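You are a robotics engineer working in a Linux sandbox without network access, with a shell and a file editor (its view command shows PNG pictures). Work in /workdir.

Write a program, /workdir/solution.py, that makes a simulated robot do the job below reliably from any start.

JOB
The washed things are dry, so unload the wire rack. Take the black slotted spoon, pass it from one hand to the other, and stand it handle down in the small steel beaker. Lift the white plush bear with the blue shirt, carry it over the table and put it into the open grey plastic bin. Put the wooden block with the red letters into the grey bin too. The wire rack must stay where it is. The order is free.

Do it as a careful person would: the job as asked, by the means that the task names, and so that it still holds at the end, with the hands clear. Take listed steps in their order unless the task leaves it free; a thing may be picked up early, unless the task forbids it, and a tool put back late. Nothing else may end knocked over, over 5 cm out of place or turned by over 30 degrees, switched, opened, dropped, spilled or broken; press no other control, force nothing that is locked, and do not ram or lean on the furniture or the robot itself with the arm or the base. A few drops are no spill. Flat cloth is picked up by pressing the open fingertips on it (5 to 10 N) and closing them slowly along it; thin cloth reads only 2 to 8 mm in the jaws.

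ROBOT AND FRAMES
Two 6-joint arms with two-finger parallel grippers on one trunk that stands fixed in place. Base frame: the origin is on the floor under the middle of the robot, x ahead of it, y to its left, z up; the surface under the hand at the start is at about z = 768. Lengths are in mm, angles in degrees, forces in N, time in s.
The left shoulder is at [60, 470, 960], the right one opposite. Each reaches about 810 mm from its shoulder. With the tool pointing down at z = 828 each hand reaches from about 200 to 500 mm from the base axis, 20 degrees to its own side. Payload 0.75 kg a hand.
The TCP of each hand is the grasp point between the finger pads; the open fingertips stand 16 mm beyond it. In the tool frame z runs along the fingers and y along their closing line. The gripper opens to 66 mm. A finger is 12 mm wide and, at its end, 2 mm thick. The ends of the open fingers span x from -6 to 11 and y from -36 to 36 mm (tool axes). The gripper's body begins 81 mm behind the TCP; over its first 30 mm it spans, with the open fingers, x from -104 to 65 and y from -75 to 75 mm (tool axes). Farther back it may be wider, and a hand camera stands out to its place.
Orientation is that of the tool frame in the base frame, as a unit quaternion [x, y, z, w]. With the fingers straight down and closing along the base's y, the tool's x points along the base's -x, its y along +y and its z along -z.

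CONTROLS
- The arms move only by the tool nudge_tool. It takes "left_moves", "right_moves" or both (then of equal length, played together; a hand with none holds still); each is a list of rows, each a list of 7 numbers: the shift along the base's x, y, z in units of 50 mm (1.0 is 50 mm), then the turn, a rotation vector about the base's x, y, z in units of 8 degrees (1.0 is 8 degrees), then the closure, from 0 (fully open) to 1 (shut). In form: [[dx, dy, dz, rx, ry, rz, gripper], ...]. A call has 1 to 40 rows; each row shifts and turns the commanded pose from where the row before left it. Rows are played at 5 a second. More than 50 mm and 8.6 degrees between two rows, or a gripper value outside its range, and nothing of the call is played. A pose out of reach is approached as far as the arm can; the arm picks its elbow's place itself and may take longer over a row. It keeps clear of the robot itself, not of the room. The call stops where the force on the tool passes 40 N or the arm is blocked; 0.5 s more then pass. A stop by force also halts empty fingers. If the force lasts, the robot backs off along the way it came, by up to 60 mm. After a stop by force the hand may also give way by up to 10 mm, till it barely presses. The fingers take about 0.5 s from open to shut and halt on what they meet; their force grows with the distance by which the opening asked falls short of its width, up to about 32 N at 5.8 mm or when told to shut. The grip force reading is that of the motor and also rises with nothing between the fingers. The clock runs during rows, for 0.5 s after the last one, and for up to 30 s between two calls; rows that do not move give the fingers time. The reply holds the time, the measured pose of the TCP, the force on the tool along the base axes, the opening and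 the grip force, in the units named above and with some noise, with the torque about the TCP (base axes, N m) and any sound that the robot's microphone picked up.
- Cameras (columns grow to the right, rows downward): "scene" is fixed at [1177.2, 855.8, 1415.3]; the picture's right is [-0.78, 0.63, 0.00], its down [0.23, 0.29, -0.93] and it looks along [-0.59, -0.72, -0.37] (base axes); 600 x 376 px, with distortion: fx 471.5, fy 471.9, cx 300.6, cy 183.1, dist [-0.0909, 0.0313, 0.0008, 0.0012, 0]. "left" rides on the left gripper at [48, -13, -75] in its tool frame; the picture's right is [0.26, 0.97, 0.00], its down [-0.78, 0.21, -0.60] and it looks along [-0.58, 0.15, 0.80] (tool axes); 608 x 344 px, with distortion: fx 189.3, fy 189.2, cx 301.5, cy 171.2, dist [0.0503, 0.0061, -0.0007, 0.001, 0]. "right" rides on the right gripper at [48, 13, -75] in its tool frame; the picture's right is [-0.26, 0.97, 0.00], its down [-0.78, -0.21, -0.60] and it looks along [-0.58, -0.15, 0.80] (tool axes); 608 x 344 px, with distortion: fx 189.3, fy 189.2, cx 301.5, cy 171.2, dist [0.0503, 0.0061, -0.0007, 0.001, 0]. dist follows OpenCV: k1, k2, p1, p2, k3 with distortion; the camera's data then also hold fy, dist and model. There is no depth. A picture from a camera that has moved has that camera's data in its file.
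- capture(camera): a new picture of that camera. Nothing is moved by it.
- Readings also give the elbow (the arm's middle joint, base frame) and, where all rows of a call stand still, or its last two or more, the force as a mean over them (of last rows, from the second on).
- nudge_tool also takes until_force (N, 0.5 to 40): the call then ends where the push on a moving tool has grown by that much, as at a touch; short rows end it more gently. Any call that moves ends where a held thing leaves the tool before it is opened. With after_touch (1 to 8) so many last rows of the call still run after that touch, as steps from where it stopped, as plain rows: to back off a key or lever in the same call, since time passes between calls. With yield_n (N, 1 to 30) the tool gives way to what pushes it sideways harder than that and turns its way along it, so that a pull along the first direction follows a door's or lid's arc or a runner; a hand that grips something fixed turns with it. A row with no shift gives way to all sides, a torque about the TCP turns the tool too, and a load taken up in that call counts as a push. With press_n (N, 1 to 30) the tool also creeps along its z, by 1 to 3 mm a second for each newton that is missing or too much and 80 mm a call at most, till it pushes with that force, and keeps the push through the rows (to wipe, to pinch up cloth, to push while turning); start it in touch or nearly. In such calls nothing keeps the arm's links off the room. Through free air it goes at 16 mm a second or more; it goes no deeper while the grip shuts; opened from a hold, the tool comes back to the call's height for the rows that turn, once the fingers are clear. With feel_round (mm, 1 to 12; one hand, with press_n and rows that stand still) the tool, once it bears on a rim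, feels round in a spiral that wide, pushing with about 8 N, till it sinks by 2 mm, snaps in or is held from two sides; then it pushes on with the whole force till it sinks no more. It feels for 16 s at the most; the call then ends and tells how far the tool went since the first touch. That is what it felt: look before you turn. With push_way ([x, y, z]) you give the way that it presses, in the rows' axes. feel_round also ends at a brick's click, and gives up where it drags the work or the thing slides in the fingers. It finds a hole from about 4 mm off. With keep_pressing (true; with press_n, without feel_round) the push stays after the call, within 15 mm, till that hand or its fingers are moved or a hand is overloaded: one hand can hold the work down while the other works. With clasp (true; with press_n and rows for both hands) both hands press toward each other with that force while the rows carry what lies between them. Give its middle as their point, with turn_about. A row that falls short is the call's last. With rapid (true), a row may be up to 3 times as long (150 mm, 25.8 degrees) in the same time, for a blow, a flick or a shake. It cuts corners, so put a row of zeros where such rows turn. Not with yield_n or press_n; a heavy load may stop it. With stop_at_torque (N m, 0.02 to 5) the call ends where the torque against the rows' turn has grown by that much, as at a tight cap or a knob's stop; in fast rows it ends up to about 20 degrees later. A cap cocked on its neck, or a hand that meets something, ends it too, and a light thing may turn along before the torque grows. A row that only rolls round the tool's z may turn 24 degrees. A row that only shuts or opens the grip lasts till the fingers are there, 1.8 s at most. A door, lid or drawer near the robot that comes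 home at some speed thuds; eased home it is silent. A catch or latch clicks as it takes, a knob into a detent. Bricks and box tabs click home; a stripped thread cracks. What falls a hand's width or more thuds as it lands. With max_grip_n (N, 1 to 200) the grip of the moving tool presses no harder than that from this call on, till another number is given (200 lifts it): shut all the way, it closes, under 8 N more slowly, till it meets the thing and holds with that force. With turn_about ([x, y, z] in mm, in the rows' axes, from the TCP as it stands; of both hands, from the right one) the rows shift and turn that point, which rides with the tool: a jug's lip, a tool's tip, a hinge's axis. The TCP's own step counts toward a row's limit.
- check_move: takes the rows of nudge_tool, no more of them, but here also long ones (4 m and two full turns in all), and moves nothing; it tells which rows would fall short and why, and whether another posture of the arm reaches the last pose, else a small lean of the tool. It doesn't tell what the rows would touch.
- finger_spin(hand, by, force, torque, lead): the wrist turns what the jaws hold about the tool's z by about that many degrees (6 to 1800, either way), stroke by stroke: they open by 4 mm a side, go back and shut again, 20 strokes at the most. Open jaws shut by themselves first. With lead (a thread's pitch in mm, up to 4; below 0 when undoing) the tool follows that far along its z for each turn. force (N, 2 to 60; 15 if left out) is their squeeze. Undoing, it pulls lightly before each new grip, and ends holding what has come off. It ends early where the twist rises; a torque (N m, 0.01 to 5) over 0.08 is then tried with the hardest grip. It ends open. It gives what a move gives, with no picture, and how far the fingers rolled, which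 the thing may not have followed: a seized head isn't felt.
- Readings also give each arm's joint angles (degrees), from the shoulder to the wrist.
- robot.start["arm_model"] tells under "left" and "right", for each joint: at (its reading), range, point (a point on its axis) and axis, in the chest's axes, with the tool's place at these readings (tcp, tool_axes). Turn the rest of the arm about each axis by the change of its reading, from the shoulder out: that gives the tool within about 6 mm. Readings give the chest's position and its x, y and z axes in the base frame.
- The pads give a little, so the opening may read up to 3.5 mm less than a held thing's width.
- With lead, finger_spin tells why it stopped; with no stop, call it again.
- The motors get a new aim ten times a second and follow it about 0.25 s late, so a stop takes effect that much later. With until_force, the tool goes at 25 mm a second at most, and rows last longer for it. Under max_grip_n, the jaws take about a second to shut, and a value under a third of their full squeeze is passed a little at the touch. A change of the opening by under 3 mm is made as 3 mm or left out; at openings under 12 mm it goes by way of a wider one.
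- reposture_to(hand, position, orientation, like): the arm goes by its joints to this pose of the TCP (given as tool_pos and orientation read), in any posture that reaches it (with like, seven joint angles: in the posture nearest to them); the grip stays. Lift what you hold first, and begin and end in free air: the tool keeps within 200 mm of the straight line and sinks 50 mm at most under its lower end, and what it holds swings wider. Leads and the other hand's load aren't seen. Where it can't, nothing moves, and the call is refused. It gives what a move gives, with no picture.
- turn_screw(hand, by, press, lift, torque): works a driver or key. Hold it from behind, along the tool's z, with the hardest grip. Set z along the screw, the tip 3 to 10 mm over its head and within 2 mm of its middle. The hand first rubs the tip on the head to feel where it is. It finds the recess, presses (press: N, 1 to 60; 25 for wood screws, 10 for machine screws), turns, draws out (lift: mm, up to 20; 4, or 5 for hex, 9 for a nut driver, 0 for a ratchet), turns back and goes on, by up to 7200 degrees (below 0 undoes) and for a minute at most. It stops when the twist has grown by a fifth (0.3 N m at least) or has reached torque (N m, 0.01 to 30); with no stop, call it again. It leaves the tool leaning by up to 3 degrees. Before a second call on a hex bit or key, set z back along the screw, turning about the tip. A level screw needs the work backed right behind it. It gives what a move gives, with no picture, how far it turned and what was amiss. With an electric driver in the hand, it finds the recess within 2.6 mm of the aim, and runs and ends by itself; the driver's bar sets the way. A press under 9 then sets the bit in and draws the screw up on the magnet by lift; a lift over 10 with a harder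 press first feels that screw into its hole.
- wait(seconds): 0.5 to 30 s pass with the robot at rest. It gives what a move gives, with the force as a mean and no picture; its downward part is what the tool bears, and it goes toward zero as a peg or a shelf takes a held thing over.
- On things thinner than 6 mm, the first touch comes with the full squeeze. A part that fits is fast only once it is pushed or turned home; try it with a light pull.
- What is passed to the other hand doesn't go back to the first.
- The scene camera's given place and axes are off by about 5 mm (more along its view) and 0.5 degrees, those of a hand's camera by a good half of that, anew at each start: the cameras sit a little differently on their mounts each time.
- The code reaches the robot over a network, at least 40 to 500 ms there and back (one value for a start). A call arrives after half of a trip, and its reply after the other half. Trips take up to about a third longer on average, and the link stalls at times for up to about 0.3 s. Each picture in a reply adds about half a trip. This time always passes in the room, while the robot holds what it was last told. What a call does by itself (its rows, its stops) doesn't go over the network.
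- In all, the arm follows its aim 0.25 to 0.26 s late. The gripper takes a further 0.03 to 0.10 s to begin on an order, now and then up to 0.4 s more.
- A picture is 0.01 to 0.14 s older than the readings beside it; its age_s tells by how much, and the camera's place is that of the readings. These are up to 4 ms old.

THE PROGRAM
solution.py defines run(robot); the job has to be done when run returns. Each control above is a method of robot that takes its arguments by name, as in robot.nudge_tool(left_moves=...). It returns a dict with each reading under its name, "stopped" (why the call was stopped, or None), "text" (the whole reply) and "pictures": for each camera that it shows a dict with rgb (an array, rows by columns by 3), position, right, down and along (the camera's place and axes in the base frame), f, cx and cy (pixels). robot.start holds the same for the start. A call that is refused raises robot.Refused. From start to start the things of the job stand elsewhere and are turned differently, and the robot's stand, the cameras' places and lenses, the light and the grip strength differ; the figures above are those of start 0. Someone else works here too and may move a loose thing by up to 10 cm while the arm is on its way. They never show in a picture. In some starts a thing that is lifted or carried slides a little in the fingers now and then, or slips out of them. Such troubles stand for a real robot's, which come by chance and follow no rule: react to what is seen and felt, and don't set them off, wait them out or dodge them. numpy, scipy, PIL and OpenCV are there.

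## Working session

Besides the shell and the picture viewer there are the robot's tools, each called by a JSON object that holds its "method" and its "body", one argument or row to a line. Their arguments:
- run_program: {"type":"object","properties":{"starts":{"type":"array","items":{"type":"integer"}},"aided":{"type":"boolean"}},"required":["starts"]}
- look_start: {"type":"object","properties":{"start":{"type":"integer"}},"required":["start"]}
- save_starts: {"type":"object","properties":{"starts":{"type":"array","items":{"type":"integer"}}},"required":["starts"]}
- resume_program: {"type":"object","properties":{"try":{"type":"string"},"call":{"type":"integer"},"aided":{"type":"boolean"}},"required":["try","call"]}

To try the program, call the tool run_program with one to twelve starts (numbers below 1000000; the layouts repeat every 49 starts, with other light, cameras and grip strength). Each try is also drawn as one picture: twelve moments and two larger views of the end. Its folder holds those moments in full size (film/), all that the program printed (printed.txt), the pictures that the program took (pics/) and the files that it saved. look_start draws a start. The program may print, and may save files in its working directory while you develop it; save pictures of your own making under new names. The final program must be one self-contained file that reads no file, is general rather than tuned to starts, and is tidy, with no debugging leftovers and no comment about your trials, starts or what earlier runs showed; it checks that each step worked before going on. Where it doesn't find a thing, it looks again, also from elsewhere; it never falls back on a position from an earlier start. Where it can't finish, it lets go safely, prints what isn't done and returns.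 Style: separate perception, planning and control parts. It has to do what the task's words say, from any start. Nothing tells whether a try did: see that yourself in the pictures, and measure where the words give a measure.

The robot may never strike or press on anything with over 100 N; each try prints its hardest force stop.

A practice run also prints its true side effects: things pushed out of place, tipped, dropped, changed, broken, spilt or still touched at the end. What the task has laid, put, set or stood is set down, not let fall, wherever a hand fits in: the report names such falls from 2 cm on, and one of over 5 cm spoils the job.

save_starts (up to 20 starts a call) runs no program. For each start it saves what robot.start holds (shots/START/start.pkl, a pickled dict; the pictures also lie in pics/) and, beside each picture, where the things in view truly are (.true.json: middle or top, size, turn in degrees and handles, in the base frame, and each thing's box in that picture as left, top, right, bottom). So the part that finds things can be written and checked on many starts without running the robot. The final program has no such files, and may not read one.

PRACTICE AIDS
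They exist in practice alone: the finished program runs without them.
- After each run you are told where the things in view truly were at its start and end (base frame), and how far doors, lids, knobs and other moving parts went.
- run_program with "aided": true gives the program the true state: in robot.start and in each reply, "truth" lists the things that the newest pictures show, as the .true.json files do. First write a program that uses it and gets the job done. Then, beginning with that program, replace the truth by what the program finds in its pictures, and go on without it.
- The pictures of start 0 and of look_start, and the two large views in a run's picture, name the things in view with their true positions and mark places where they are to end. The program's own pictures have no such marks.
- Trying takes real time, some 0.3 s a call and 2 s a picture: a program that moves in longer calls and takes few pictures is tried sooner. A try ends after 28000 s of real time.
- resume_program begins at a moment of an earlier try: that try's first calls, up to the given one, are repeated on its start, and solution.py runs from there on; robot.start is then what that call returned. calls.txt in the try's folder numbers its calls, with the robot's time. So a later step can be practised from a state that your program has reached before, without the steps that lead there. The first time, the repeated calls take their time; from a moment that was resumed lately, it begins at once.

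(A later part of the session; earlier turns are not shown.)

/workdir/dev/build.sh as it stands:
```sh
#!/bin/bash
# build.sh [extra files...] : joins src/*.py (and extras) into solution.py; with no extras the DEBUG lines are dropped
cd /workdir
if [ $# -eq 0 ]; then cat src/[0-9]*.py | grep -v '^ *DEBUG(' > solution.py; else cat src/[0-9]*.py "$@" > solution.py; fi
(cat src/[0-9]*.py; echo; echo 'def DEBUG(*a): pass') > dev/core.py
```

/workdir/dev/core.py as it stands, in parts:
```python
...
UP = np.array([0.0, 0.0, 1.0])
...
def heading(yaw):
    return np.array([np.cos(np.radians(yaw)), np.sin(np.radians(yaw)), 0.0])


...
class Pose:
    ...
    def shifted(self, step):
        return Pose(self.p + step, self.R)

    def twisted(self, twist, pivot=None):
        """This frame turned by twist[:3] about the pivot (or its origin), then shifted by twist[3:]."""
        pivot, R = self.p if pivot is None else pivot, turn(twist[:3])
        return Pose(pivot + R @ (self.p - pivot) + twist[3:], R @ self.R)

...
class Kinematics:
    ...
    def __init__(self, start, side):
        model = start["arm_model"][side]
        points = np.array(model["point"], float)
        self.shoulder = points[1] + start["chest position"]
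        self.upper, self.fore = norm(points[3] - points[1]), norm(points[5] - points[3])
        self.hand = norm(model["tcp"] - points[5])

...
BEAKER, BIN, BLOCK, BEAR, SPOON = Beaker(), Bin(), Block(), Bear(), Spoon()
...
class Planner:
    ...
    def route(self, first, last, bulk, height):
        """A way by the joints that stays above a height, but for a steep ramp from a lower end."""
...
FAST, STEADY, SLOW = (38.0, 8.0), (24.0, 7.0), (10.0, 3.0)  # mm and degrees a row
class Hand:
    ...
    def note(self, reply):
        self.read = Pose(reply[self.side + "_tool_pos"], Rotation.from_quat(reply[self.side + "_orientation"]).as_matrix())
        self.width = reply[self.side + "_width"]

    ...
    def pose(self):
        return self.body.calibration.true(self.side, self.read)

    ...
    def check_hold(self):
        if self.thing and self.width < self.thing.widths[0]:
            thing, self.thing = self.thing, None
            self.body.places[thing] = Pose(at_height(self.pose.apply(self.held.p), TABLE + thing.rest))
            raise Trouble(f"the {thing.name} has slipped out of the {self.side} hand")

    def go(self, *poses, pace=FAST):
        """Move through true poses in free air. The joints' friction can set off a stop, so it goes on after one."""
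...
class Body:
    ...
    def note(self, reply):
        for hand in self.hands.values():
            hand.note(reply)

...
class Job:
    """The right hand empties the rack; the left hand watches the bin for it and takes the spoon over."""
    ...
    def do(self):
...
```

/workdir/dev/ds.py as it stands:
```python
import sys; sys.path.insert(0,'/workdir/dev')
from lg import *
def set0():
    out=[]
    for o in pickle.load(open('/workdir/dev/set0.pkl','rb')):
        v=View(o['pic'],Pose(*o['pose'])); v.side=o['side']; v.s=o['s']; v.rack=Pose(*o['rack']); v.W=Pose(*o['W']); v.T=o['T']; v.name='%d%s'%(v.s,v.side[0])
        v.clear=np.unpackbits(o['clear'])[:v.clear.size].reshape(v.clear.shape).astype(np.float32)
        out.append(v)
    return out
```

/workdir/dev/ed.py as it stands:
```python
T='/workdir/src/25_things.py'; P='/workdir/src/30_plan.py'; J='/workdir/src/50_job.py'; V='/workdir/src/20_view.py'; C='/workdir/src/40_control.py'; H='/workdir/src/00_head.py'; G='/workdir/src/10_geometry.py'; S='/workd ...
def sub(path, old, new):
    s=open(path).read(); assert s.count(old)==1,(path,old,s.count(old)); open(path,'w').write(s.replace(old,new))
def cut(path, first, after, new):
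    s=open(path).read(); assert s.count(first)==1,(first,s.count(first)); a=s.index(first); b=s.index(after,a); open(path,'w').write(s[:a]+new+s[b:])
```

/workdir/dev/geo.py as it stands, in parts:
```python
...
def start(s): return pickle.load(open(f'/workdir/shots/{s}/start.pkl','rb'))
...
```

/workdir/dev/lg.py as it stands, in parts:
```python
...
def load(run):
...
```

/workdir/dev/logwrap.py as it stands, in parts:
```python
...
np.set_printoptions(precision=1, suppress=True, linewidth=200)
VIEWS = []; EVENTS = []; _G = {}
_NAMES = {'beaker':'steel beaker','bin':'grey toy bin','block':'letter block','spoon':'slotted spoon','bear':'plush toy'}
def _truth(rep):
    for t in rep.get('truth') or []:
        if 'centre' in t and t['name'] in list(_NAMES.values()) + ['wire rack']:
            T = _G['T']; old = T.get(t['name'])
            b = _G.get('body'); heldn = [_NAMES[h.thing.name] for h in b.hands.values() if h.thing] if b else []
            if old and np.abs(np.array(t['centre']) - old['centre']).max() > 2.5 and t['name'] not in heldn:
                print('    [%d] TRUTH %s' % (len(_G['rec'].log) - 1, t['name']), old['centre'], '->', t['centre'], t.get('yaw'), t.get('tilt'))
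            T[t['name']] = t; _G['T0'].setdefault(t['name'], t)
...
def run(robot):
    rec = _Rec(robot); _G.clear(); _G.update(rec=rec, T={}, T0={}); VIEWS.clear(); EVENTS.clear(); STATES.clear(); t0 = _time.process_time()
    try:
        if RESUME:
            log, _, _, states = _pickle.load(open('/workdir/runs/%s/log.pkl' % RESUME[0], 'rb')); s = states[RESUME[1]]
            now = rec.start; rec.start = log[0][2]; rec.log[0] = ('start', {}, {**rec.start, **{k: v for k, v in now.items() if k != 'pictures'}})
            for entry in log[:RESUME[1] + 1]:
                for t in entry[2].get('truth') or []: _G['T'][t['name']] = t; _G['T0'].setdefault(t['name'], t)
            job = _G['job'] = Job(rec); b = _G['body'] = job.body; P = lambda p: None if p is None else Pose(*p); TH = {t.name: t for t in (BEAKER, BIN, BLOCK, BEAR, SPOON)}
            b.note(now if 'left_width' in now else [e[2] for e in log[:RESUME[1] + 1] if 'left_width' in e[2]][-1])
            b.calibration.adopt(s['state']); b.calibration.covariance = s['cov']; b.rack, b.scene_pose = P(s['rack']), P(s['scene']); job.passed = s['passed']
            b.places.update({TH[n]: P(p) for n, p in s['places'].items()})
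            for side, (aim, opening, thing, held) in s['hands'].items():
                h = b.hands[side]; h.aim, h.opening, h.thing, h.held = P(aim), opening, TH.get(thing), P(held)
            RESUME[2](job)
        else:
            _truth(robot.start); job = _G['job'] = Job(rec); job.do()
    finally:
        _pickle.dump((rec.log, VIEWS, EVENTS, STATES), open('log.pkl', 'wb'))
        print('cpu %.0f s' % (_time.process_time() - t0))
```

```bash
cd /workdir && python - <<'E'
import sys; sys.path.insert(0,'dev')
from ed import *
L='/workdir/dev/logwrap.py'
sub(L,"VIEWS = []; EVENTS = []; _G = {}\n","""VIEWS = []; EVENTS = []; _G = {}; _LINES = []; FAULTS = None
import builtins as _b, re as _re
def print(*a):
    l = ' '.join(str(x) for x in a); _LINES.append(l)
    m = _re.search(r'TRUTH .* (\\[[^\\]]*\\]) -> (\\[[^\\]]*\\])', l)
    if m and np.abs(np.array(eval(m[1])) - eval(m[2])).max() > (4 if 'rack' in l or 'beaker' in l or 'bin' in l else 24) or (not l.startswith(' ') and not l.startswith('cpu')) or 'FAULT' in l or 'rack moved' in l or 'text:' in l:
        _b.print(l[:170] if l.startswith(' ') or 'rec' not in _G else '[%d] %s' % (len(_G['rec'].log) - 1, l))
""")
sub(L,"            _truth(robot.start); job = _G['job'] = Job(rec); job.do()\n","            _truth(robot.start); job = _G['job'] = Job(rec)\n            if FAULTS: FAULTS(job)\n            job.do()\n")
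sub(L,"        print('cpu %.0f s' % (_time.process_time() - t0))","        print('cpu %.0f s' % (_time.process_time() - t0)); open('debug.txt', 'w').write('\\n'.join(_LINES) + '\\n'); _LINES.clear()")
E
cat > dev/faults.py <<'E'


# ---- development only: practise the recovery steps
def _start_no(start):
    import glob
    for f in glob.glob('/workdir/shots/*/start.pkl'):
        s = _pickle.load(open(f, 'rb'))
        if np.allclose(s['pictures']['scene']['position'], start['pictures']['scene']['position'], atol=0.05): return int(f.split('/')[-2])
def _drop(hand):
    th = hand.thing; print('    FAULT drop', th.name, hand.side, hand.pose.p)
    for g in (0.0, 1.0):
        r = hand.body.robot.nudge_tool(**{hand.side + '_moves': [[0, 0, 0, 0, 0, 0, g]] * 3}); hand.body.note(r)
    hand.check_hold()
def _faults(job):
    no = _start_no(job.body.robot.start); todo = list(PLAN.get(no, [])); rng = np.random.default_rng(no); print('    FAULT plan', no, todo)
    def due(*key):
        for t in todo:
            if t[:len(key)] == key: todo.remove(t); return t[len(key):] or (None,)
    def misplace(th, d=None):
        step = (d or rng.uniform(40, 100)) * heading(rng.uniform(0, 360)); job.places[th] = job.places[th].twisted(np.r_[0, 0, rng.uniform(-20, 20) * (th is not BEAKER), step]); print('    FAULT belief', th.name, step)
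    for hand in (job.left, job.right):
        def travel(pose, hand=hand, plain=hand.travel):
            if hand.thing:
                d = due('drop', hand.thing.name, hand.side)
                if d:
                    way = hand.plan.route(hand.pose, pose, hand.bulk, hand.body.cruise); k = int(round(d[0] * len(way)))
                    if k: hand.go(*way[:k], pace=STEADY)
                    _drop(hand)
            plain(pose)
        hand.travel = travel
        def take(thing, place, hand=hand, plain=hand.take):
            plain(thing, place)
            d = due('low', thing.name, hand.side)
            if d: hand.go(hand.pose.shifted(UP * d[0]), pace=SLOW); _drop(hand)
        hand.take = take
    def locate(hand, thing, place=None, plain=job.locate):
        if thing in job.places and place is None and (d := due('before', thing.name)): misplace(thing, *d)
        view = plain(hand, thing, place)
        if place is None and (d := due('after', thing.name)): misplace(thing, *d)
        return view
    job.locate = locate
    def stays(thing, views, seeker, plain=job.stays):
        return plain(thing, views, seeker)
    def put_in_bin(hand, plain=job.put_in_bin):
        if d := due('bin', hand.thing.name): misplace(BIN, *d)
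        plain(hand)
    job.put_in_bin = put_in_bin
    def line_up(plain=job.line_up):
        if d := due('beaker', 'line'): misplace(BEAKER, *d)
        return plain()
    job.line_up = line_up
    def hover(over, plain=job.hover):
        if d := due('beaker', 'hover'): misplace(BEAKER, *d)
        return plain(over)
    job.hover = hover
FAULTS = _faults
E
cat > /tmp/plan.py <<'E'
PLAN = {
 32: [('after','bear'),('bin','bear'),('after','block'),('bin','block'),('after','spoon'),('beaker','line')],
 33: [('before','bear'),('before','block'),('before','spoon'),('beaker','hover')],
 34: [('low','bear','right',60),('low','block','right',50),('low','spoon','right',40)],
 35: [('drop','bear','right',0.0),('drop','block','right',0.0),('drop','spoon','right',0.0)],
 37: [('drop','bear','right',0.5),('drop','block','right',0.5),('drop','spoon','right',1.0)],
 38: [('drop','bear','right',1.0),('drop','block','right',1.0),('drop','spoon','left',0.5)],
}
E
dev/build.sh dev/logwrap.py dev/faults.py /tmp/plan.py && python -c "import solution"
```

```text
(no output)
```

{"method": "run_program", "body": {
  "starts": [32,33,34,35,37,38],
  "aided": true
}}

```text
start 32: the program ran to its end; ended at 314 s after 150 calls; force stops 0; side effects: none; picture: runs/018_start32/film.png
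truly, at the start (base frame, mm): slotted spoon middle [341.0, -46.0, 779.0], turned -84.0 degrees; steel beaker top [425.0, 225.0, 771.0], turned -155.0 degrees; plush toy middle [526.0, -124.0, 802.0]; letter block middle [532.0, 15.0, 785.0], turned -90.0 degrees; steel beaker middle [425.0, 225.0, 818.0], turned -155.0 degrees; wire rack middle [472.0, -65.0, 823.0], turned -91.0 degrees; grey toy bin middle [465.0, -415.0, 805.0], turned 145.0 degrees
truly, at the end (base frame, mm): slotted spoon middle [405.0, 233.0, 869.0], turned 80.0 degrees; steel beaker top [425.0, 225.0, 771.0], turned -155.0 degrees; plush toy middle [459.0, -433.0, 801.0]; steel beaker middle [425.0, 225.0, 818.0], turned -155.0 degrees; wire rack middle [472.0, -65.0, 823.0], turned -91.0 degrees
    FAULT plan 32 [('after', 'bear'), ('bin', 'bear'), ('after', 'block'), ('bin', 'block'), ('after', 'spoon'), ('beaker', 'line')]
    FAULT belief bear [-44.6 -21.8   0. ]
    FAULT belief bin [-23.  -54.7   0. ]
    FAULT belief block [-46.5 -86.3   0. ]
    FAULT belief bin [-27.6  61.7   0. ]
    FAULT belief spoon [ 65.  -39.5   0. ]
    FAULT belief beaker [-61.8  39.    0. ]
[150] All done.

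start 33: the program ran to its end; ended at 283 s after 148 calls; force stops 0; side effects: none; picture: runs/018_start33/film.png
truly, at the start (base frame, mm): slotted spoon middle [291.0, -46.0, 779.0], turned -84.0 degrees; steel beaker top [460.0, 300.0, 771.0], turned 135.0 degrees; plush toy middle [476.0, -124.0, 802.0]; letter block middle [482.0, 15.0, 785.0], turned -90.0 degrees; wire rack middle [422.0, -65.0, 823.0], turned -91.0 degrees; steel beaker middle [460.0, 300.0, 818.0], turned 135.0 degrees
truly, at the end (base frame, mm): slotted spoon middle [439.0, 301.0, 869.0], turned 66.0 degrees; steel beaker top [460.0, 300.0, 771.0], turned 135.0 degrees; plush toy middle [510.0, -446.0, 801.0]; letter block middle [424.0, -501.0, 789.0], turned 101.0 degrees; steel beaker middle [460.0, 300.0, 818.0], turned 135.0 degrees; wire rack middle [422.0, -65.0, 823.0], turned -91.0 degrees; latch of network plug A middle [760.0, 342.0, 782.0], turned to -0.0 degrees (shut 0.0, open 4.0); network plug A middle [761.0, 343.0, 774.0], turned 110.0 degrees
truly, parts that move: latch of network plug A turns from 0 (shut) to 4 (open) degrees: -0 at the start, -0 to -0 on the way, -0 at the end
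    FAULT plan 33 [('before', 'bear'), ('before', 'block'), ('before', 'spoon'), ('beaker', 'hover')]
    FAULT belief bear [-60.5 -27.8   0. ]
    FAULT belief block [-46.9 -29.2   0. ]
    FAULT belief spoon [-82.3 -22.8   0. ]
[89] Trouble: the spoon is not to be seen in the right hand
[102] Trouble: the left hand has missed the spoon
    FAULT belief beaker [ 3.5 70.9  0. ]
[128] Trouble: the spoon and the beaker don't stay in line
[148] All done.

start 34: the program ran to its end; ended at 343 s after 171 calls; force stops 0; side effects: none; picture: runs/018_start34/film.png
truly, at the start (base frame, mm): slotted spoon middle [291.0, -96.0, 779.0], turned -84.0 degrees; steel beaker top [404.0, 150.0, 771.0], turned -54.0 degrees; plush toy middle [476.0, -174.0, 802.0]; grey toy bin top [399.0, -499.0, 772.0], turned 112.0 degrees; letter block middle [482.0, -35.0, 785.0], turned -90.0 degrees; steel beaker middle [404.0, 150.0, 818.0], turned -54.0 degrees; wire rack middle [422.0, -115.0, 823.0], turned -91.0 degrees; grey toy bin middle [399.0, -499.0, 805.0], turned 112.0 degrees
truly, at the end (base frame, mm): slotted spoon middle [386.0, 162.0, 868.0], turned 48.0 degrees; steel beaker top [404.0, 150.0, 771.0], turned -54.0 degrees; plush toy middle [411.0, -522.0, 801.0]; letter block middle [366.0, -426.0, 789.0], turned 22.0 degrees; steel beaker middle [404.0, 150.0, 818.0], turned -54.0 degrees; wire rack middle [423.0, -108.0, 823.0], turned -90.0 degrees
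truly, parts that move: latch of network plug A turns from 0 (shut) to 4 (open) degrees: -0 at the start, -0 to -0 on the way, -0 at the end
    FAULT plan 34 [('low', 'bear', 'right', 60), ('low', 'block', 'right', 50), ('low', 'spoon', 'right', 40)]
    FAULT drop bear right [ 472.1 -174.8  847.2]
[29] Trouble: the bear has slipped out of the right hand
    FAULT drop block right [478.3 -39.4 812.1]
[72] Trouble: the block has slipped out of the right hand
    [85] TRUTH wire rack [422.0, -115.0, 823.0] -> [423.0, -108.0, 823.0] -90.0 0
    FAULT drop spoon right [354.1 -93.1 808.1]
[115] Trouble: the spoon has slipped out of the right hand
[171] All done.

start 35: the program ran to its end; ended at 300 s after 173 calls; force stops 0; side effects: none; picture: runs/018_start35/film.png
truly, at the start (base frame, mm): slotted spoon middle [341.0, -96.0, 779.0], turned -84.0 degrees; steel beaker top [543.0, 188.0, 771.0], turned -86.0 degrees; plush toy middle [526.0, -174.0, 802.0]; grey toy bin top [589.0, -469.0, 772.0], turned -68.0 degrees; letter block middle [532.0, -35.0, 785.0], turned -90.0 degrees; wire rack middle [472.0, -115.0, 823.0], turned -91.0 degrees; steel beaker middle [543.0, 188.0, 818.0], turned -86.0 degrees
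truly, at the end (base frame, mm): slotted spoon middle [528.0, 200.0, 873.0], turned -171.0 degrees; steel beaker top [543.0, 188.0, 771.0], turned -86.0 degrees; plush toy middle [570.0, -468.0, 802.0]; grey toy bin top [589.0, -469.0, 772.0], turned -68.0 degrees; letter block middle [602.0, -554.0, 789.0], turned -159.0 degrees; steel beaker middle [543.0, 188.0, 818.0], turned -86.0 degrees; wire rack middle [472.0, -115.0, 823.0], turned -91.0 degrees; network plug A middle [811.0, 293.0, 774.0], turned 110.0 degrees
truly, parts that move: latch of network plug A turns from 0 (shut) to 4 (open) degrees: -0 at the start, -0 to -0 on the way, -0 at the end
    FAULT plan 35 [('drop', 'bear', 'right', 0.0), ('drop', 'block', 'right', 0.0), ('drop', 'spoon', 'right', 0.0)]
    FAULT drop bear right [ 524.7 -169.9  949.9]
[27] Trouble: the bear has slipped out of the right hand
    FAULT drop block right [496.8 -76.7 948. ]
    [70] text: heard: thud
[71] Trouble: the block has slipped out of the right hand
    FAULT drop spoon right [ 403.9 -106.6  956.8]
    [119] text: heard: thud
[120] Trouble: the spoon has slipped out of the right hand
[173] All done.

start 37: the program ran to its end; ended at 525 s after 230 calls; force stops 1, the hardest at 40 N; side effects: none; picture: runs/018_start37/film.png
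truly, at the start (base frame, mm): slotted spoon middle [291.0, -96.0, 779.0], turned -84.0 degrees; steel beaker top [397.0, 199.0, 771.0], turned 158.0 degrees; plush toy middle [476.0, -174.0, 802.0]; grey toy bin top [345.0, -472.0, 772.0], turned 88.0 degrees; letter block middle [482.0, -35.0, 785.0], turned -90.0 degrees; steel beaker middle [397.0, 199.0, 818.0], turned 158.0 degrees; wire rack middle [422.0, -115.0, 823.0], turned -91.0 degrees; grey toy bin middle [345.0, -472.0, 805.0], turned 88.0 degrees
truly, at the end (base frame, mm): slotted spoon middle [573.0, -403.0, 773.0], turned 148.0 degrees; plush toy middle [338.0, -453.0, 802.0]; letter block middle [352.0, -558.0, 789.0], turned -93.0 degrees; grey toy bin middle [341.0, -475.0, 805.0], turned 89.0 degrees; steel beaker middle [397.0, 199.0, 818.0], turned 158.0 degrees; wire rack middle [422.0, -115.0, 823.0], turned -91.0 degrees
truly, parts that move: latch of network plug A turns from 0 (shut) to 4 (open) degrees: -0 at the start, -0 to -0 on the way, -0 at the end
    FAULT plan 37 [('drop', 'bear', 'right', 0.5), ('drop', 'block', 'right', 0.5), ('drop', 'spoon', 'right', 1.0)]
    FAULT drop bear right [ 437.2 -332.6  942.8]
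[42] Trouble: the bear has slipped out of the right hand
    FAULT drop block right [ 467.3 -352.   963.4]
[87] Trouble: the block has slipped out of the right hand
    FAULT drop spoon right [433.6 -37.6 928.4]
[127] Trouble: the spoon has slipped out of the right hand
[167] Trouble: the right hand has missed the spoon
[195] Trouble: the left hand has missed the spoon
[208] Trouble: the left hand has missed the spoon
[221] Trouble: the left hand has missed the spoon
    [228] TRUTH slotted spoon [573.0, -410.0, 808.0] -> [573.0, -403.0, 773.0] 148.0 91
[230] Not done: spoon into the beaker

start 38: the program ran to its end; ended at 417 s after 206 calls; force stops 0; side effects: block red was dropped, not set down; letter block was let fall 14 cm into its place; picture: runs/018_start38/film.png
truly, at the start (base frame, mm): slotted spoon middle [291.0, -146.0, 779.0], turned -84.0 degrees; steel beaker top [438.0, 133.0, 771.0], turned 155.0 degrees; plush toy middle [476.0, -224.0, 802.0]; grey toy bin top [534.0, -520.0, 772.0], turned -97.0 degrees; letter block middle [482.0, -85.0, 785.0], turned -90.0 degrees; steel beaker middle [438.0, 133.0, 818.0], turned 155.0 degrees; wire rack middle [422.0, -165.0, 823.0], turned -91.0 degrees
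truly, at the end (base frame, mm): slotted spoon middle [431.0, 5.0, 779.0], turned 163.0 degrees; steel beaker top [438.0, 133.0, 771.0], turned 155.0 degrees; plush toy middle [539.0, -511.0, 802.0]; letter block middle [536.0, -617.0, 789.0], turned 172.0 degrees; steel beaker middle [438.0, 133.0, 818.0], turned 155.0 degrees; wire rack middle [422.0, -165.0, 823.0], turned -91.0 degrees; grey toy bin middle [534.0, -522.0, 805.0], turned -98.0 degrees; network plug A middle [761.0, 243.0, 774.0], turned 110.0 degrees
truly, parts that move: latch of network plug A turns from 0 (shut) to 4 (open) degrees: -0 at the start, -0 to -0 on the way, -0 at the end
    FAULT plan 38 [('drop', 'bear', 'right', 1.0), ('drop', 'block', 'right', 1.0), ('drop', 'spoon', 'left', 0.5)]
    FAULT drop bear right [ 538.1 -502.4  941.8]
[28] Trouble: the bear has slipped out of the right hand
    FAULT drop block right [ 538.4 -610.6  938.7]
    [74] text: heard: thud
[75] Trouble: the block has slipped out of the right hand
    FAULT drop spoon left [ 425.9  111.  1039.8]
[140] Trouble: the spoon has slipped out of the left hand
[166] Trouble: the spoon is not to be seen
[190] Trouble: the spoon is not to be seen
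[201] Trouble: the left hand has no room or reach to take the spoon
[206] Trouble: the left hand has no room or reach to take the spoon
[206] Not done: spoon into the beaker
```

```bash
cd /workdir && sed -n '/FAULT belief spoon/,/took left/p' runs/018_start33/debug.txt | cut -c1-210 | head -40; echo ======; sed -n '/FAULT drop spoon/,$p' runs/018_start37/debug.txt | cut -c1-210 | head -70
```

```text
    FAULT belief spoon [-82.3 -22.8   0. ]
  [76 154s] spot spoon c 0.72 s 0.70 v 0.94 sure [294.4 -48.7 777.8] err [-2.1 -0.6 -3.3  0.6]
  [76 154s] take the spoon right cost 0.7 gap 17 [  52   33   60   11   66 -137] z [-15   9 -98]
  [79 161s] confirm spoon c 0.61 s 0.86 v 1.00 sure [297.7 -48.1 776.1] err [ 1.3 -0.1 -5.2  1.2]
  [82 164s] confirm spoon c 0.65 s 0.88 v 1.00 sure [295.8 -47.5 774.9] err [-0.6  0.5 -6.5  1.2]
  [83 167s] eased right [ 0.  -0.2 -0.  -1.5 -0.7 -0.9] F [ 0.6 -0.7  4.9]
  [84 169s] took right width 9.2 [-51.   0.  25.]
  [85 174s] take the spoon over left cost 0.1 gap 40 [-34  68 101 -96  41  30] z [ 17 -92 -35]
  [89 184s] held spoon c 0.40 s 0.68 v 0.66 NO [404.2  12.2 961.8] err [  5.5   6.9  -3.  -68.2] change [16.6 -0.2 -0.8] tip [42.5 -1.5 -1. ] tilt 62/69
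  [89 184s] held spoon c 0.42 s 0.70 v 0.68 NO [410.2  12.7 955.6] err [ 12.4   7.1  -9.5 -72.7] change [37.2  7.4 -3.3] tip [42.7  0.  -5.7] tilt 69/69
Trouble: the spoon is not to be seen in the right hand
  [90 190s] take the spoon over left cost 0.1 gap 40 [-34  68 101 -96  41  31] z [ 17 -92 -35]
  [94 196s] held spoon c 0.80 s 0.27 v 0.17 fits [399.5   9.1 968.8] err [ -1.1   4.8   1.3 -64. ] change [-2.7 -6.  -0.4] tip [43.6 -3.2  2.8] tilt 57/68
  [98 205s] eased left [ 0.4 -0.1 -0.   1.   1.3 -2.1] F [-9.4  9.6  0.4]
Trouble: the left hand has missed the spoon
  [103 217s] take the spoon over left cost 0.1 gap 40 [-29  59  87 -82  58  25] z [ -7 -93 -35]
  [107 223s] held spoon c 0.43 s 0.70 v 0.68 NO [404.   14.3 951.3] err [  5.    6.7  -3.1 -54.5] change [ 9.   5.1 -0.6] tip [42.3 -4.1  0.8] tilt 69/77
  [107 223s] held spoon c 0.51 s 0.66 v 0.63 fits [401.3   9.9 952.3] err [  1.6   2.6  -2.5 -55.6] change [-15.3  10.7   5.4] tip [ 43.1  -1.4 -12.2] tilt 74/77
  [111 233s] eased left [ 0.3 -0.3 -0.4 -0.6  0.8 -1.3] F [-9.9  7.   2.3]
  [113 239s] took left width 6.7 [17.5 16.  79.7]
======
    FAULT drop spoon right [433.6 -37.6 928.4]
Trouble: the spoon has slipped out of the right hand
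  [130 309s] spot spoon c 0.53 s 1.07 v 1.00 fits [482.3  84.9 783.6] err [ 21.2  83.5 -57.8  -5.5]
  [131 309s] hint spoon c 0.52 s 1.07 v 1.00 fits [468.3  20.5 786.1] err [  7.2  18.9 -55.7  -5.9]
  [133 317s] spot spoon c 0.54 s 1.07 v 1.00 fits [513.3  -5.3 782.1] err [ 54.6  -8.4 -59.9 -44.7]
  [134 317s] hint spoon c 0.54 s 1.05 v 1.00 fits [509.1 -10.1 779.2] err [ 50.1 -13.9 -63.7 -53.7]
  [136 323s] spot spoon c 0.71 s 0.83 v 0.78 fits [496.3  -4.  782.9] err [ 37.1  -7.1 -59.7 -40.1]
  [137 323s] hint spoon c 0.67 s 1.07 v 1.00 sure [424.5 195.6 767.7] err [-37.8 194.5 -72.7   6.2]
  [139 330s] spot spoon c 0.10 s 0.98 v 0.88 NO [418.7 280.3 780.2] err [-40.7 278.1 -61.4 -29.2]
  [140 330s] hint spoon c 0.61 s 1.07 v 1.00 sure [512.5  -3.4 778.8] err [ 53.5  -5.9 -62.9 -38.6]
  [142 336s] spot spoon c 0.65 s 1.07 v 0.99 sure [482.8  16.6 784.8] err [ 22.4  15.  -56.6 -16.1]
  [142 336s] spot beaker c 0.92 s 0.82 v 0.98 sure [382.8 209.1 868. ] err [-5.1  0.2  0.   0. ]
  [142 336s] take the spoon right cost 3.1 gap 8 [ 42  29  54  12  55 -33] z [  1  29 -96]
  [145 342s] confirm spoon c 0.45 s 1.07 v 1.00 fits [469.3  21.2 784.9] err [  8.3  19.8 -56.6  -6.8]
  [148 346s] confirm spoon c 0.43 s 1.07 v 1.00 NO [472.3  22.1 786.5] err [ 11.3  20.7 -55.1  -7.7]
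  [151 352s] spot spoon c 0.51 s 1.07 v 1.00 fits [505.    2.8 778.9] err [ 45.8   0.2 -63.1 -35. ]
  [152 352s] hint spoon c 0.67 s 1.07 v 1.00 sure [435.7 139.6 788. ] err [-26.3 138.4 -52.8   7.4]
  [154 358s] spot spoon c 0.38 s 1.07 v 1.00 NO [544.5  64.4 776.7] err [ 84.8  61.9 -65.8 -27.9]
  [155 358s] hint spoon c 0.60 s 1.07 v 1.00 fits [508.1   0.9 773.6] err [ 48.8  -1.6 -68.4 -34.8]
  [157 364s] spot spoon c 0.61 s 1.03 v 1.00 sure [472.2 -13.6 783.7] err [ 12.1 -17.  -59.8 -30. ]
  [157 364s] take the spoon right cost 0.1 gap 14 [46 31 54 -2 60 -7] z [  8  11 -99]
  [160 369s] confirm spoon c 0.58 s 0.89 v 1.00 fits [471.6  -6.9 781.7] err [ 11.1 -10.2 -62.  -23.3]
  [164 374s] confirm spoon c 0.59 s 0.82 v 1.00 fits [472.   -4.6 779.3] err [ 11.5  -7.9 -64.4 -22.9]
  [165 378s] eased right [-0.3  0.   0.  -1.1 -1.2  0.3] F [-11.7 -14.4   3.4]
    [166] TRUTH slotted spoon [472.0, -4.0, 840.0] -> [469.0, 0.0, 841.0] 172.0 47
    [167] TRUTH slotted spoon [469.0, 0.0, 841.0] -> [470.0, -5.0, 839.0] 172.0 49
Trouble: the right hand has missed the spoon
  [171 390s] spot spoon c 0.61 s 0.91 v 0.84 sure [475.7  18.4 782.9] err [ 17.5  17.4 -58.1 -14.5]
  [171 390s] take the spoon right cost 2.6 gap 8 [ 43  28  51  12  56 -31] z [  1  29 -96]
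  [174 396s] confirm spoon c 0.46 s 1.07 v 1.00 fits [464.7  19.6 783.1] err [  5.9  18.9 -58.   -6.3]
  [178 401s] confirm spoon c 0.46 s 1.03 v 1.00 fits [467.7  18.9 784.5] err [  9.   18.1 -56.6  -8.4]
  [180 407s] eased right [ 0.3 -0.2  0.   0.2  0.5  0.3] F [-12.  -12.2   4.2]
    [181] TRUTH slotted spoon [470.0, -5.0, 839.0] -> [476.0, -7.0, 838.0] 166.0 50
  [181 409s] took right width 7.8 [-50.1   0.   28.3]
  [181 409s] rise right cost 6.6 gap 9 [ 45  35  37   9  76 -24] z [  2  30 -95]
  [183 415s] take the spoon over left cost 0.2 gap 40 [-24  42  71 -90  70  31] z [ -8 -98 -19]
  [187 421s] held spoon c 0.91 s 0.27 v 0.19 fits [449.   13.2 945.9] err [  7.3  33.8 -43.6 -10.1] change [-0.5 -3.6  1.2] tip [45.1  2.1 -0.1] tilt 71/32
  [191 432s] eased left [ 0.3 -0.3 -0.2 -0.1  0.6 -1.2] F [-17.5   9.5   2. ]
Trouble: the left hand has missed the spoon
  [196 443s] take the spoon over left cost 0.2 gap 40 [-24  42  70 -90  71  31] z [ -8 -98 -19]
  [200 449s] held spoon c 0.91 s 0.27 v 0.19 fits [453.4  13.4 954.4] err [ 10.8  32.  -50.6 -10.3] change [0.6 4.9 1.2] tip [44.2  2.6 -2. ] tilt 77/34
  [204 460s] eased left [ 0.4 -0.4 -0.4 -0.5  0.7 -2.3] F [-18.5   8.9   3.4]
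Trouble: the left hand has missed the spoon
  [209 472s] take the spoon over left cost 0.2 gap 40 [-24  42  71 -90  71  31] z [ -8 -98 -19]
  [213 478s] held spoon c 0.91 s 0.27 v 0.19 fits [449.6  14.1 941.3] err [  8.9  34.7 -51.8 -10.6] change [ 1.   4.  -0.6] tip [43.8  2.5 -5.6] tilt 78/31
  [217 489s] eased left [ 0.7 -0.6 -0.2  0.6  2.1 -1.5] F [-16.4   8.1   4.8]
Trouble: the left hand has missed the spoon
  [224 504s] set the spoon down right cost 0.7 gap 16 [-10  37  76  36  59 -92] z [  9  52 -85]
  [227 520s] eased right [ 0.3 -0.  -0.  -0.8  1.5 -1.9] F [-14.4   3.5  13.4]
    [228] TRUTH slotted spoon [573.0, -410.0, 808.0] -> [573.0, -403.0, 773.0] 148.0 91
    [228] stopped: stopped in row 1 (right hand): the force on the tool passed its limit at 40 N (the readings are from after the stop); the commanded pose is now the me
Not done: spoon into the beaker
cpu 48 s
```

```bash
cd /workdir && sed -n '/FAULT drop bear/,$p' runs/018_start38/debug.txt | cut -c1-190 | grep -v "eased left\|held spoon" | head -100; cat dev/show.py | head -40
```

```text
    FAULT drop bear right [ 538.1 -502.4  941.8]
Trouble: the bear has slipped out of the right hand
  [31 61s] spot bear c 0.78 s 0.77 v 0.73 fits [ 509.6 -540.6  804.7] err [ 3.5 -5.1  2.7  5.7]
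  [32 61s] hint bear c 0.67 s 1.00 v 1.00 sure [ 508.5 -540.9  805.9] err [ 2.4 -5.4  3.9 -5.7]
  [34 66s] spot bear c 0.77 s 1.00 v 1.00 sure [ 516.3 -537.3  803.1] err [10.2 -1.7  1.1 -4.6]
  [34 66s] take the bear right cost 0.2 gap 14 [ -8  41  73  -5  65 121] z [-14  -7 -99]
  [36 73s] confirm bear c 0.78 s 1.00 v 0.86 sure [ 510.1 -537.   804.6] err [ 4.  -1.4  2.6  0.6]
  [38 75s] confirm bear c 0.78 s 0.96 v 0.84 sure [ 508.9 -536.9  805.6] err [ 2.8 -1.4  3.6 -0.4]
    [41] TRUTH plush toy [506.0, -545.0, 801.0] -> [509.0, -545.0, 802.0] None None
  [41 81s] eased right [ 0.   0.2  0.2  0.6 -0.7 -1. ] F [-16.8   2.1   2.3]
  [42 84s] took right width 11.0 [-0.7 -1.2 -0.8]
  [44 89s] set the bear down right cost 0.1 gap 19 [ -2  41  73  -9  60 102] z [ -3 -14 -99]
  [51 96s] hint bin c 0.51 s 0.84 v 0.95 sure [ 532.8 -523.   843. ] err [ -1.  -11.8   0.   -0.1]
  [53 103s] eased right [ 0.1 -0.4  0.1 -0.7 -1.2 -3. ] F [-7.6  1.3  4.1]
    [54] TRUTH plush toy [541.0, -512.0, 801.0] -> [541.0, -509.0, 802.0] None None
  [58 112s] spot bear c 0.61 s 0.97 v 0.95 sure [ 540.7 -502.7  804.6] err [ 2.  -2.6  2.6 -1.5]
  [61 120s] spot block c 0.66 s 0.88 v 1.00 sure [477.8 -75.6 784.5] err [ 0.9  1.2 -0.5  0.8]
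  [61 120s] take the block right cost 0.8 gap 13 [  39   29   53   12   59 -149] z [ -1  21 -98]
  [64 131s] confirm block c 0.81 s 0.81 v 1.00 sure [476.5 -75.3 781.7] err [-0.3  1.6 -3.3  0.6]
  [67 135s] confirm block c 0.92 s 0.78 v 1.00 sure [477.3 -74.2 780.7] err [ 0.5  2.6 -4.3  0.5]
  [69 139s] eased right [-0.   0.2 -0.1  0.7  0.3 -0.9] F [-17.9 -14.9   1.5]
    [70] TRUTH letter block [482.0, -85.0, 785.0] -> [482.0, -81.0, 787.0] -90.0 7
  [70 141s] took right width 33.5 [ 2.2  0.  10.9]
  [72 146s] set the block down right cost 0.4 gap 16 [ -21   38   67    9   63 -109] z [  2  14 -99]
    FAULT drop block right [ 538.4 -610.6  938.7]
    [74] text: heard: thud
Trouble: the block has slipped out of the right hand
  [78 160s] spot block c 0.88 s 0.88 v 1.00 sure [ 533.4 -605.4  782. ] err [ 3.4 -1.2 -7.   0.5]
  [78 160s] spot bear c 0.72 s 1.00 v 1.00 sure [ 539.6 -503.7  810.2] err [ 0.9 -3.6  8.2  5.8]
  [78 160s] take the block right cost 0.8 gap 10 [-18  39  72   1  57  79] z [   0    0 -100]
  [80 168s] confirm block c 0.96 s 0.85 v 1.00 sure [ 532.4 -606.7  781.7] err [ 2.4 -2.4 -7.3  0. ]
  [82 170s] confirm block c 1.00 s 0.82 v 1.00 sure [ 531.4 -608.1  780.6] err [ 1.5 -3.9 -8.4  0.3]
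  [84 174s] eased right [ 0.2 -0.2  0.4  0.3 -0.1  0.4] F [ 4.  -0.8  4.9]
  [85 176s] took right width 33.0 [3.6 0.  7.9]
  [87 181s] set the block down right cost 0.8 gap 12 [-18  38  69   1  59  77] z [   0    0 -100]
  [94 189s] hint bin c 0.49 s 0.82 v 0.85 sure [ 534.5 -524.   843. ] err [  0.6 -10.8   0.    0.7]
  [96 195s] eased right [-0.1 -0.3 -0.  -2.   0.1 -3.9] F [ 4.4 -1.5  5.1]
    [97] TRUTH letter block [535.0, -616.0, 794.0] -> [536.0, -617.0, 789.0] 172.0 0
  [101 202s] spot block c 0.89 s 0.88 v 1.00 sure [ 540.8 -609.5  783. ] err [ 3.8 -1.3 -6.   0.7]
  [104 212s] spot spoon c 0.77 s 0.90 v 1.00 sure [ 294.2 -139.7  777.3] err [ 4.2 -0.1 -4.5  0.2]
  [104 212s] spot bear c 0.74 s 0.90 v 0.97 sure [ 552.4 -538.5  798.1] err [ 13.6 -36.4  -3.9  -4.8]
  [104 212s] spot block c 0.19 s 0.90 v 0.92 NO [ 561.5 -655.4  784.9] err [ 24.5 -47.3  -4.1  32.5]
  [104 212s] take the spoon right cost 0.4 gap 20 [  46   44   80    7   60 -146] z [-14  -2 -99]
  [107 222s] confirm spoon c 0.60 s 0.89 v 1.00 fits [ 293.  -139.5  778.5] err [ 2.9  0.2 -3.2 -0.3]
  [111 226s] confirm spoon c 0.58 s 0.87 v 1.00 fits [ 293.6 -139.6  779.9] err [ 3.5  0.  -1.8 -0.4]
  [117 235s] eased right [-0.2  0.1  0.2 -0.3 -0.3 -0.2] F [-4.7 -5.  -0.1]
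  [118 236s] took right width 10.0 [-53.7   0.   23.4]
  [120 242s] take the spoon over left cost 0.1 gap 40 [-24  43  72 -92  70  33] z [ -8 -98 -19]
  [130 264s] took left width 2.5 [17.5 16.  79. ]
  [135 267s] reach the beaker left cost 0.3 gap 40 [-38  61  76 -12  58  -6] z [ 15 -28 -95]
    FAULT drop spoon left [ 425.9  111.  1039.8]
Trouble: the spoon has slipped out of the left hand
  [144 292s] spot spoon c 0.94 s 0.64 v 0.63 fits [425.7  15.2 778.5] err [   0.    -1.1   -2.7 -177.2]
  [145 292s] hint spoon c 0.86 s 0.68 v 0.67 fits [427.9  21.  776.8] err [   1.7    4.4   -3.6 -178.6]
  [147 299s] spot spoon c 0.55 s 1.07 v 1.00 fits [552.5  -9.7 776.7] err [123.6 -22.4  -4.1 105.6]
  [148 299s] hint spoon c 0.59 s 0.88 v 1.00 fits [429.9  24.  776.9] err [   3.7    7.4   -3.5 -178.6]
  [150 304s] spot spoon c 0.57 s 1.07 v 1.00 fits [423.2  15.3 781. ] err [  -2.1   -1.3    0.1 -174.5]
  [151 304s] hint spoon c 0.60 s 0.94 v 1.00 sure [430.2  19.8 777.6] err [   3.8    3.3   -2.8 -178.2]
  [153 310s] spot spoon c 0.49 s 1.07 v 1.00 fits [425.   11.4 778.3] err [  -0.6   -5.1   -2.9 -175.4]
  [154 310s] hint spoon c 0.47 s 1.07 v 1.00 fits [427.8  20.  776.5] err [   1.7    3.4   -3.8 -177.5]
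  [156 317s] spot spoon c 0.20 s 0.54 v 0.94 NO [232.7  31.3 782.4] err [-195.6   20.3    1.    82.4]
  [157 317s] hint spoon c 0.61 s 1.07 v 1.00 sure [428.5  18.  777.1] err [   2.2    1.4   -3.3 -177.8]
  [159 324s] spot spoon c 0.23 s 1.07 v 1.00 NO [467.  104.6 778.3] err [ 44.1  95.7  -2.2 -10.7]
  [160 324s] hint spoon c 0.64 s 1.07 v 1.00 sure [429.3  29.3 774. ] err [  2.4  13.1  -6.6 179.7]
  [162 329s] spot spoon c 0.16 s 0.35 v 1.00 NO [220.3 299.4 779.6] err [-204.6  290.8   -1.6   16.8]
  [163 329s] hint spoon c 0.62 s 1.01 v 1.00 sure [431.6  22.4 777.5] err [   5.     6.    -3.  -179.2]
  [165 334s] spot spoon c 0.58 s 1.02 v 0.94 fits [425.2  18.3 779. ] err [   0.3    2.1   -2.6 -169.3]
  [166 334s] hint spoon c 0.57 s 0.91 v 1.00 fits [428.8  13.6 777.9] err [   2.5   -2.9   -2.4 -178. ]
Trouble: the spoon is not to be seen
  [168 341s] spot spoon c 0.87 s 0.70 v 0.69 fits [425.2  19.4 778.8] err [  -0.5    2.9   -2.2 -177.5]
  [169 341s] hint spoon c 0.83 s 0.73 v 0.71 fits [427.2  24.2 774.8] err [   0.8    7.6   -5.6 -178.2]
  [171 349s] spot spoon c 0.54 s 1.07 v 1.00 fits [553.2 -10.7 778.1] err [124.3 -23.1  -2.6 105.2]
  [172 349s] hint spoon c 0.59 s 0.90 v 1.00 fits [430.2  24.2 777.2] err [   3.9    7.6   -3.3 -178.2]
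  [174 354s] spot spoon c 0.58 s 1.07 v 1.00 fits [426.3  17.6 776.7] err [   1.     1.    -4.3 -173.9]
  [175 354s] hint spoon c 0.60 s 0.91 v 1.00 fits [430.1  20.8 777.5] err [   3.8    4.3   -3.  -178.2]
  [177 360s] spot spoon c 0.57 s 0.93 v 0.88 fits [436.6  59.8 774.8] err [12.8 51.3 -5.8  2.2]
  [178 360s] hint spoon c 0.60 s 0.88 v 1.00 sure [429.1  26.4 775.5] err [   2.8    9.8   -4.8 -177.1]
  [180 365s] spot spoon c 0.19 s 0.81 v 0.76 NO [454.9  82.7 777.6] err [  31.8   66.8   -3.9 -135.2]
  [181 365s] hint spoon c 0.59 s 1.04 v 1.00 fits [435.7  -7.5 786. ] err [   9.   -23.8    5.6 -177. ]
  [183 372s] spot spoon c 0.06 s 0.31 v 1.00 NO [222.3 156.2 779.1] err [-202.5  139.6   -1.7 -162.6]
  [184 372s] hint spoon c 0.57 s 1.07 v 1.00 fits [428.9  15.6 777.6] err [   2.6   -1.    -2.7 -178. ]
  [186 378s] spot spoon c 0.40 s 1.07 v 1.00 NO [ 441.5 -115.9  779.6] err [  12.8 -128.4   -1.7  109. ]
  [187 378s] hint spoon c 0.60 s 1.05 v 1.00 sure [433.3   7.7 781.4] err [  6.5  -8.6   0.7 179.6]
  [189 383s] spot spoon c 0.14 s 0.39 v 1.00 NO [222.7 210.6 778.5] err [-202.   194.    -2.4 -162.1]
  [190 383s] hint spoon c 0.65 s 1.07 v 1.00 sure [435.8   4.6 783.2] err [   9.   -11.7    2.6 -179.6]
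Trouble: the spoon is not to be seen
  [192 388s] spot spoon c 0.41 s 1.07 v 1.00 NO [422.2  -0.4 778.7] err [  -2.8  -16.5   -3.  -170.5]
  [193 388s] hint spoon c 0.60 s 0.91 v 1.00 fits [430.   27.3 775.7] err [   3.7   10.8   -4.7 -177.9]
  [195 395s] spot spoon c 0.53 s 1.07 v 1.00 fits [425.8  14.7 779.2] err [   0.3   -1.7   -1.9 -173.5]
  [196 395s] hint spoon c 0.59 s 0.92 v 1.00 fits [429.6  20.4 777.5] err [   3.3    3.8   -2.9 -177.8]
  [198 401s] spot spoon c 0.22 s 1.07 v 1.00 NO [394.5 137.5 779.4] err [-34.1 122.8  -0.6 134.3]
  [199 401s] hint spoon c 0.61 s 0.96 v 1.00 sure [430.5  28.2 775.7] err [   4.    11.7   -4.7 -178. ]
  [201 406s] spot spoon c 0.78 s 0.93 v 0.87 sure [425.   18.8 779.7] err [  -0.8    2.3   -1.1 -177.9]
  [201 406s] spot beaker c 0.95 s 0.85 v 0.96 sure [428.7 144.1 868. ] err [-1.7  3.4  0.   0. ]
Trouble: the left hand has no room or reach to take the spoon
  [203 411s] spot spoon c 0.56 s 1.07 v 1.00 fits [424.4   7.9 780.5] err [  -0.4   -8.3   -1.2 -167.4]
  [204 411s] hint spoon c 0.50 s 1.07 v 1.00 fits [430.6  22.3 776.5] err [   4.3    5.7   -4.  -177.6]
  [206 417s] spot spoon c 0.77 s 0.95 v 0.90 sure [424.1  17.2 781.5] err [  -1.7    0.7    0.6 -177.8]
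  [206 417s] spot beaker c 0.96 s 0.84 v 0.97 sure [428.8 143.3 868. ] err [-1.5  2.7  0.   0. ]
Trouble: the left hand has no room or reach to take the spoon
# show.py run event-index... : pictures that a sighting used, with the fit drawn
import sys; sys.path.insert(0,'/workdir/dev')
from t_find import *
TH={t.name:t for t in (BEAKER,BIN,BLOCK,BEAR,SPOON)}
def events(run): return pickle.load(open('/workdir/runs/'+run+'/log.pkl','rb'))[2]
def used(e,V):
    k=e['view']; vs=[V[k]]
    while k>0 and V[k-1].n==V[k].n-1 and len(vs)<3: k-=1; vs.insert(0,V[k])
    return vs
def tile(v,th,pose,label,mask=True):
    im=cv2.cvtColor(v.rgb,4).copy()
    if mask:
        cs,_=cv2.findContours((v.clear<.5).astype(np.uint8),cv2.RETR_LIST,cv2.CHAIN_APPROX_NONE); cv2.drawContours(im,cs,-1,(200,120,0),1)
    if th: draw(im,v,th,pose)
    cv2.putText(im,label,(3,338),0,.5,(0,255,255)); return im[:344] if im.shape[0]<=344 else im[16:360]
if __name__=='__main__':
    ims=[]
    for a in sys.argv[1:]:
        if 'start' in a: run=a; log,V=load(run); E=events(run); continue
        n=int(a); es=[e for e in E if e['n']==n]
        if not es: v=[v for v in V if v.n==n][0]; ims.append(tile(v,None,None,'%d %s'%(n,v.side))); continue
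        for v in used(es[0],V):
            im=tile(v,TH[es[0]['thing']],Pose(*es[0]['pose']),'%d %s'%(v.n,v.side))
            ims.append(im)
    montage(ims,3,'/workdir/view/a.png')
```

```bash
cd /workdir && sed -n '/took left/,$p' runs/018_start33/debug.txt | cut -c1-200 | head -24; cat dev/t_find.py | head -50; python dev/show.py 018_start33 82 89 94 107
```

```text
  [113 239s] took left width 6.7 [17.5 16.  79.7]
  [118 243s] held spoon c 0.79 s 0.82 v 0.74 fits [400.9   9.8 946.4] err [ 1.3  3.3 -5.3 -2.8] change [0.9 0.1 5.5] tip [ 34.1  32.8 177. ] tilt 74/74
  [118 243s] reach the beaker left cost 0.3 gap 40 [-17  70  90 -16  62  43] z [  6 -26 -96]
  [124 254s] hint beaker c 0.97 s 1.00 v 1.00 sure [459.7 295.7 868. ] err [-1.2 -2.1  0.   0. ]
  [124 254s] held spoon c 0.89 s 0.82 v 0.78 fits [ 491.7  341.2 1008.2] err [  3.1   5.6  -2.8 121.4] change [-0.2 -1.1 -2.9] tip [ 34.   32.9 183. ] tilt 6/6
    FAULT belief beaker [ 3.5 70.9  0. ]
  [126 258s] eased left [ 0.1 -0.5 -0.1 -1.4 -0.4  1.9] F [ 9.9 -1.9  4.9]
  [128 258s] hint beaker c 0.96 s 1.00 v 1.00 sure [459.5 295.6 868. ] err [-1.4 -2.3  0.   0. ]
Trouble: the spoon and the beaker don't stay in line
  [128 258s] reach the beaker left cost 0.1 gap 40 [-18  70  88 -15  64  44] z [  5 -25 -97]
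  [133 263s] hint beaker c 0.99 s 1.00 v 1.00 sure [459.2 294.7 868. ] err [-1.7 -3.1  0.   0. ]
  [133 263s] held spoon c 0.81 s 0.75 v 0.81 sure [ 491.6  331.  1008.3] err [  2.2   5.3  -4.7 108.3] change [ 0.6 -0.2  2.7] tip [ 33.8  32.2 184.2] tilt 6/4
  [135 267s] eased left [-0.1  0.   0.1  0.5 -0.4 -0.8] F [16.2 -5.6  6.2]
  [137 267s] hint beaker c 0.98 s 1.00 v 1.00 sure [459.4 294.5 868. ] err [-1.6 -3.3  0.   0. ]
  [137 267s] held spoon c 0.86 s 0.75 v 0.78 fits [447.5 300.2 987.5] err [  2.9   5.5  -4.4 128.8] change [-0.   0.7 -0.7] tip [ 36.3  32.2 185. ] tilt 5/5
  [138 270s] eased left [-0.  -0.1  0.5 -1.7 -0.8  2.6] F [14.8 -5.4  5.3]
  [140 274s] eased left [-0.2 -0.2 -0.1 -2.4 -0.5  0.1] F [-10.2   2.   -4.3]
  [141 276s] eased left [-0.3 -0.1 -0.1  0.7  0.6  2.9] F [ 1.5 -1.3  6.5]
  [142 276s] hint beaker c 0.99 s 1.00 v 1.00 sure [460.5 295.1 868. ] err [-0.4 -2.7  0.   0. ]
    [143] TRUTH slotted spoon [453.0, 295.0, 884.0] -> [439.0, 301.0, 869.0] 66.0 21
  [148 283s] stands spoon c 1.00 s 1.00 v 0.36 fits [436.8 290.  864.1] err [  -6.4   -8.2   -1.8 -165.7]
  [148 283s] second 0.986006
All done.
cpu 26 s
import sys; sys.path.insert(0,'/workdir/dev')
from ds import *
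def true_pose(th,T,W):
    n={'beaker':'steel beaker','bin':'grey toy bin','block':'letter block','spoon':'slotted spoon','bear':'plush toy'}[th.name]
    if n not in T: return None
    t=T[n]; c=np.array(t['centre'])
    if th is BEAR:
        k=np.array(t['corners']); ax=unit(flat(k[:2].mean(0)-k[2:].mean(0))); return W@Pose(c+ax*5,turn([0,0,yaw_of(ax)]))
    if th is SPOON: return W@Pose(c+4*heading(t['yaw']+90),turn([0,0,t['yaw']-90]))
    if th is not BLOCK: c[2]=TABLE+th.rest
    return W@Pose(c,turn([0,0,t['yaw']]))
def draw(im,v,th,pose,col=(0,255,0)):
    eye=pose.local(v.pose.p)[None,None]
    for look,i,o,w in th.probes(eye,np.full((1,1,1),1.5)):
        if np.max(w)<=0: continue
        for u in v.project(pose.apply(((i+o)/2 if th is not BLOCK else i).reshape(-1,3))): cv2.circle(im,(int(u[0]*16),int(u[1]*16)),10,col,-1,16,4)
def err(th,f,t):
    dy=yaw_of(f.R[:,0])-yaw_of(t.R[:,0]); dy=(dy+th.period/2)%th.period-th.period/2 if th.period else 0
    return np.r_[f.p-t.p,dy]
if __name__=='__main__':
    S=set0(); th={t.name:t for t in (BEAKER,BIN,BLOCK,BEAR,SPOON)}[sys.argv[1]]; sides=sys.argv[2]; rad=float(sys.argv[3]); rng=np.random.default_rng(1); ims=[]; E=[]; t0=time.time()
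    for v in S:
        if v.side[0] not in sides: continue
        t=true_pose(th,v.T,v.W)
        if t is None: continue
        shown=Search(th,[(v,t)]).contrast(np.zeros((1,6)),1.5)[1][0][0]
        f=find(th,[v],t.p+rng.uniform(-.5,.5,3)*rad,rad); e=err(th,f.pose,t); ok=norm(e[:2])<25 and abs(e[3])<20
        E.append([shown,f.sure,ok,f.contrast,*e])
        if (f.sure and not ok) or (shown>.6 and not f.sure):
            print(v.name,'%.2f %.2f %.2f'%(shown,f.shown,f.contrast),f.sure,e)
            im=cv2.cvtColor(v.rgb,4).copy(); draw(im,v,th,f.pose); draw(im,v,th,t,(255,0,255)); cv2.putText(im,v.name,(3,338),0,.5,(0,255,255)); ims.append(im)
    E=np.array(E); g=(E[:,1]>0)&(E[:,2]>0); np.set_printoptions(precision=2)
    print(th.name,len(E),'visible',(E[:,0]>.6).sum(),'good',g.sum(),'false',((E[:,1]>0)&(E[:,2]==0)).sum(),'contrast',np.percentile(E[g,3],[5,50,95]),'wrong',np.percentile(E[E[:,2]==0,3],[50,90,100]) if (E[:,2]==0).any() else '','err',E[g,4:].mean(0),E[g,4:].std(0),'time %.2f'%((time.time()-t0)/len(E)))
    if ims: montage(ims[:9],3,'/workdir/view/a.png')
```

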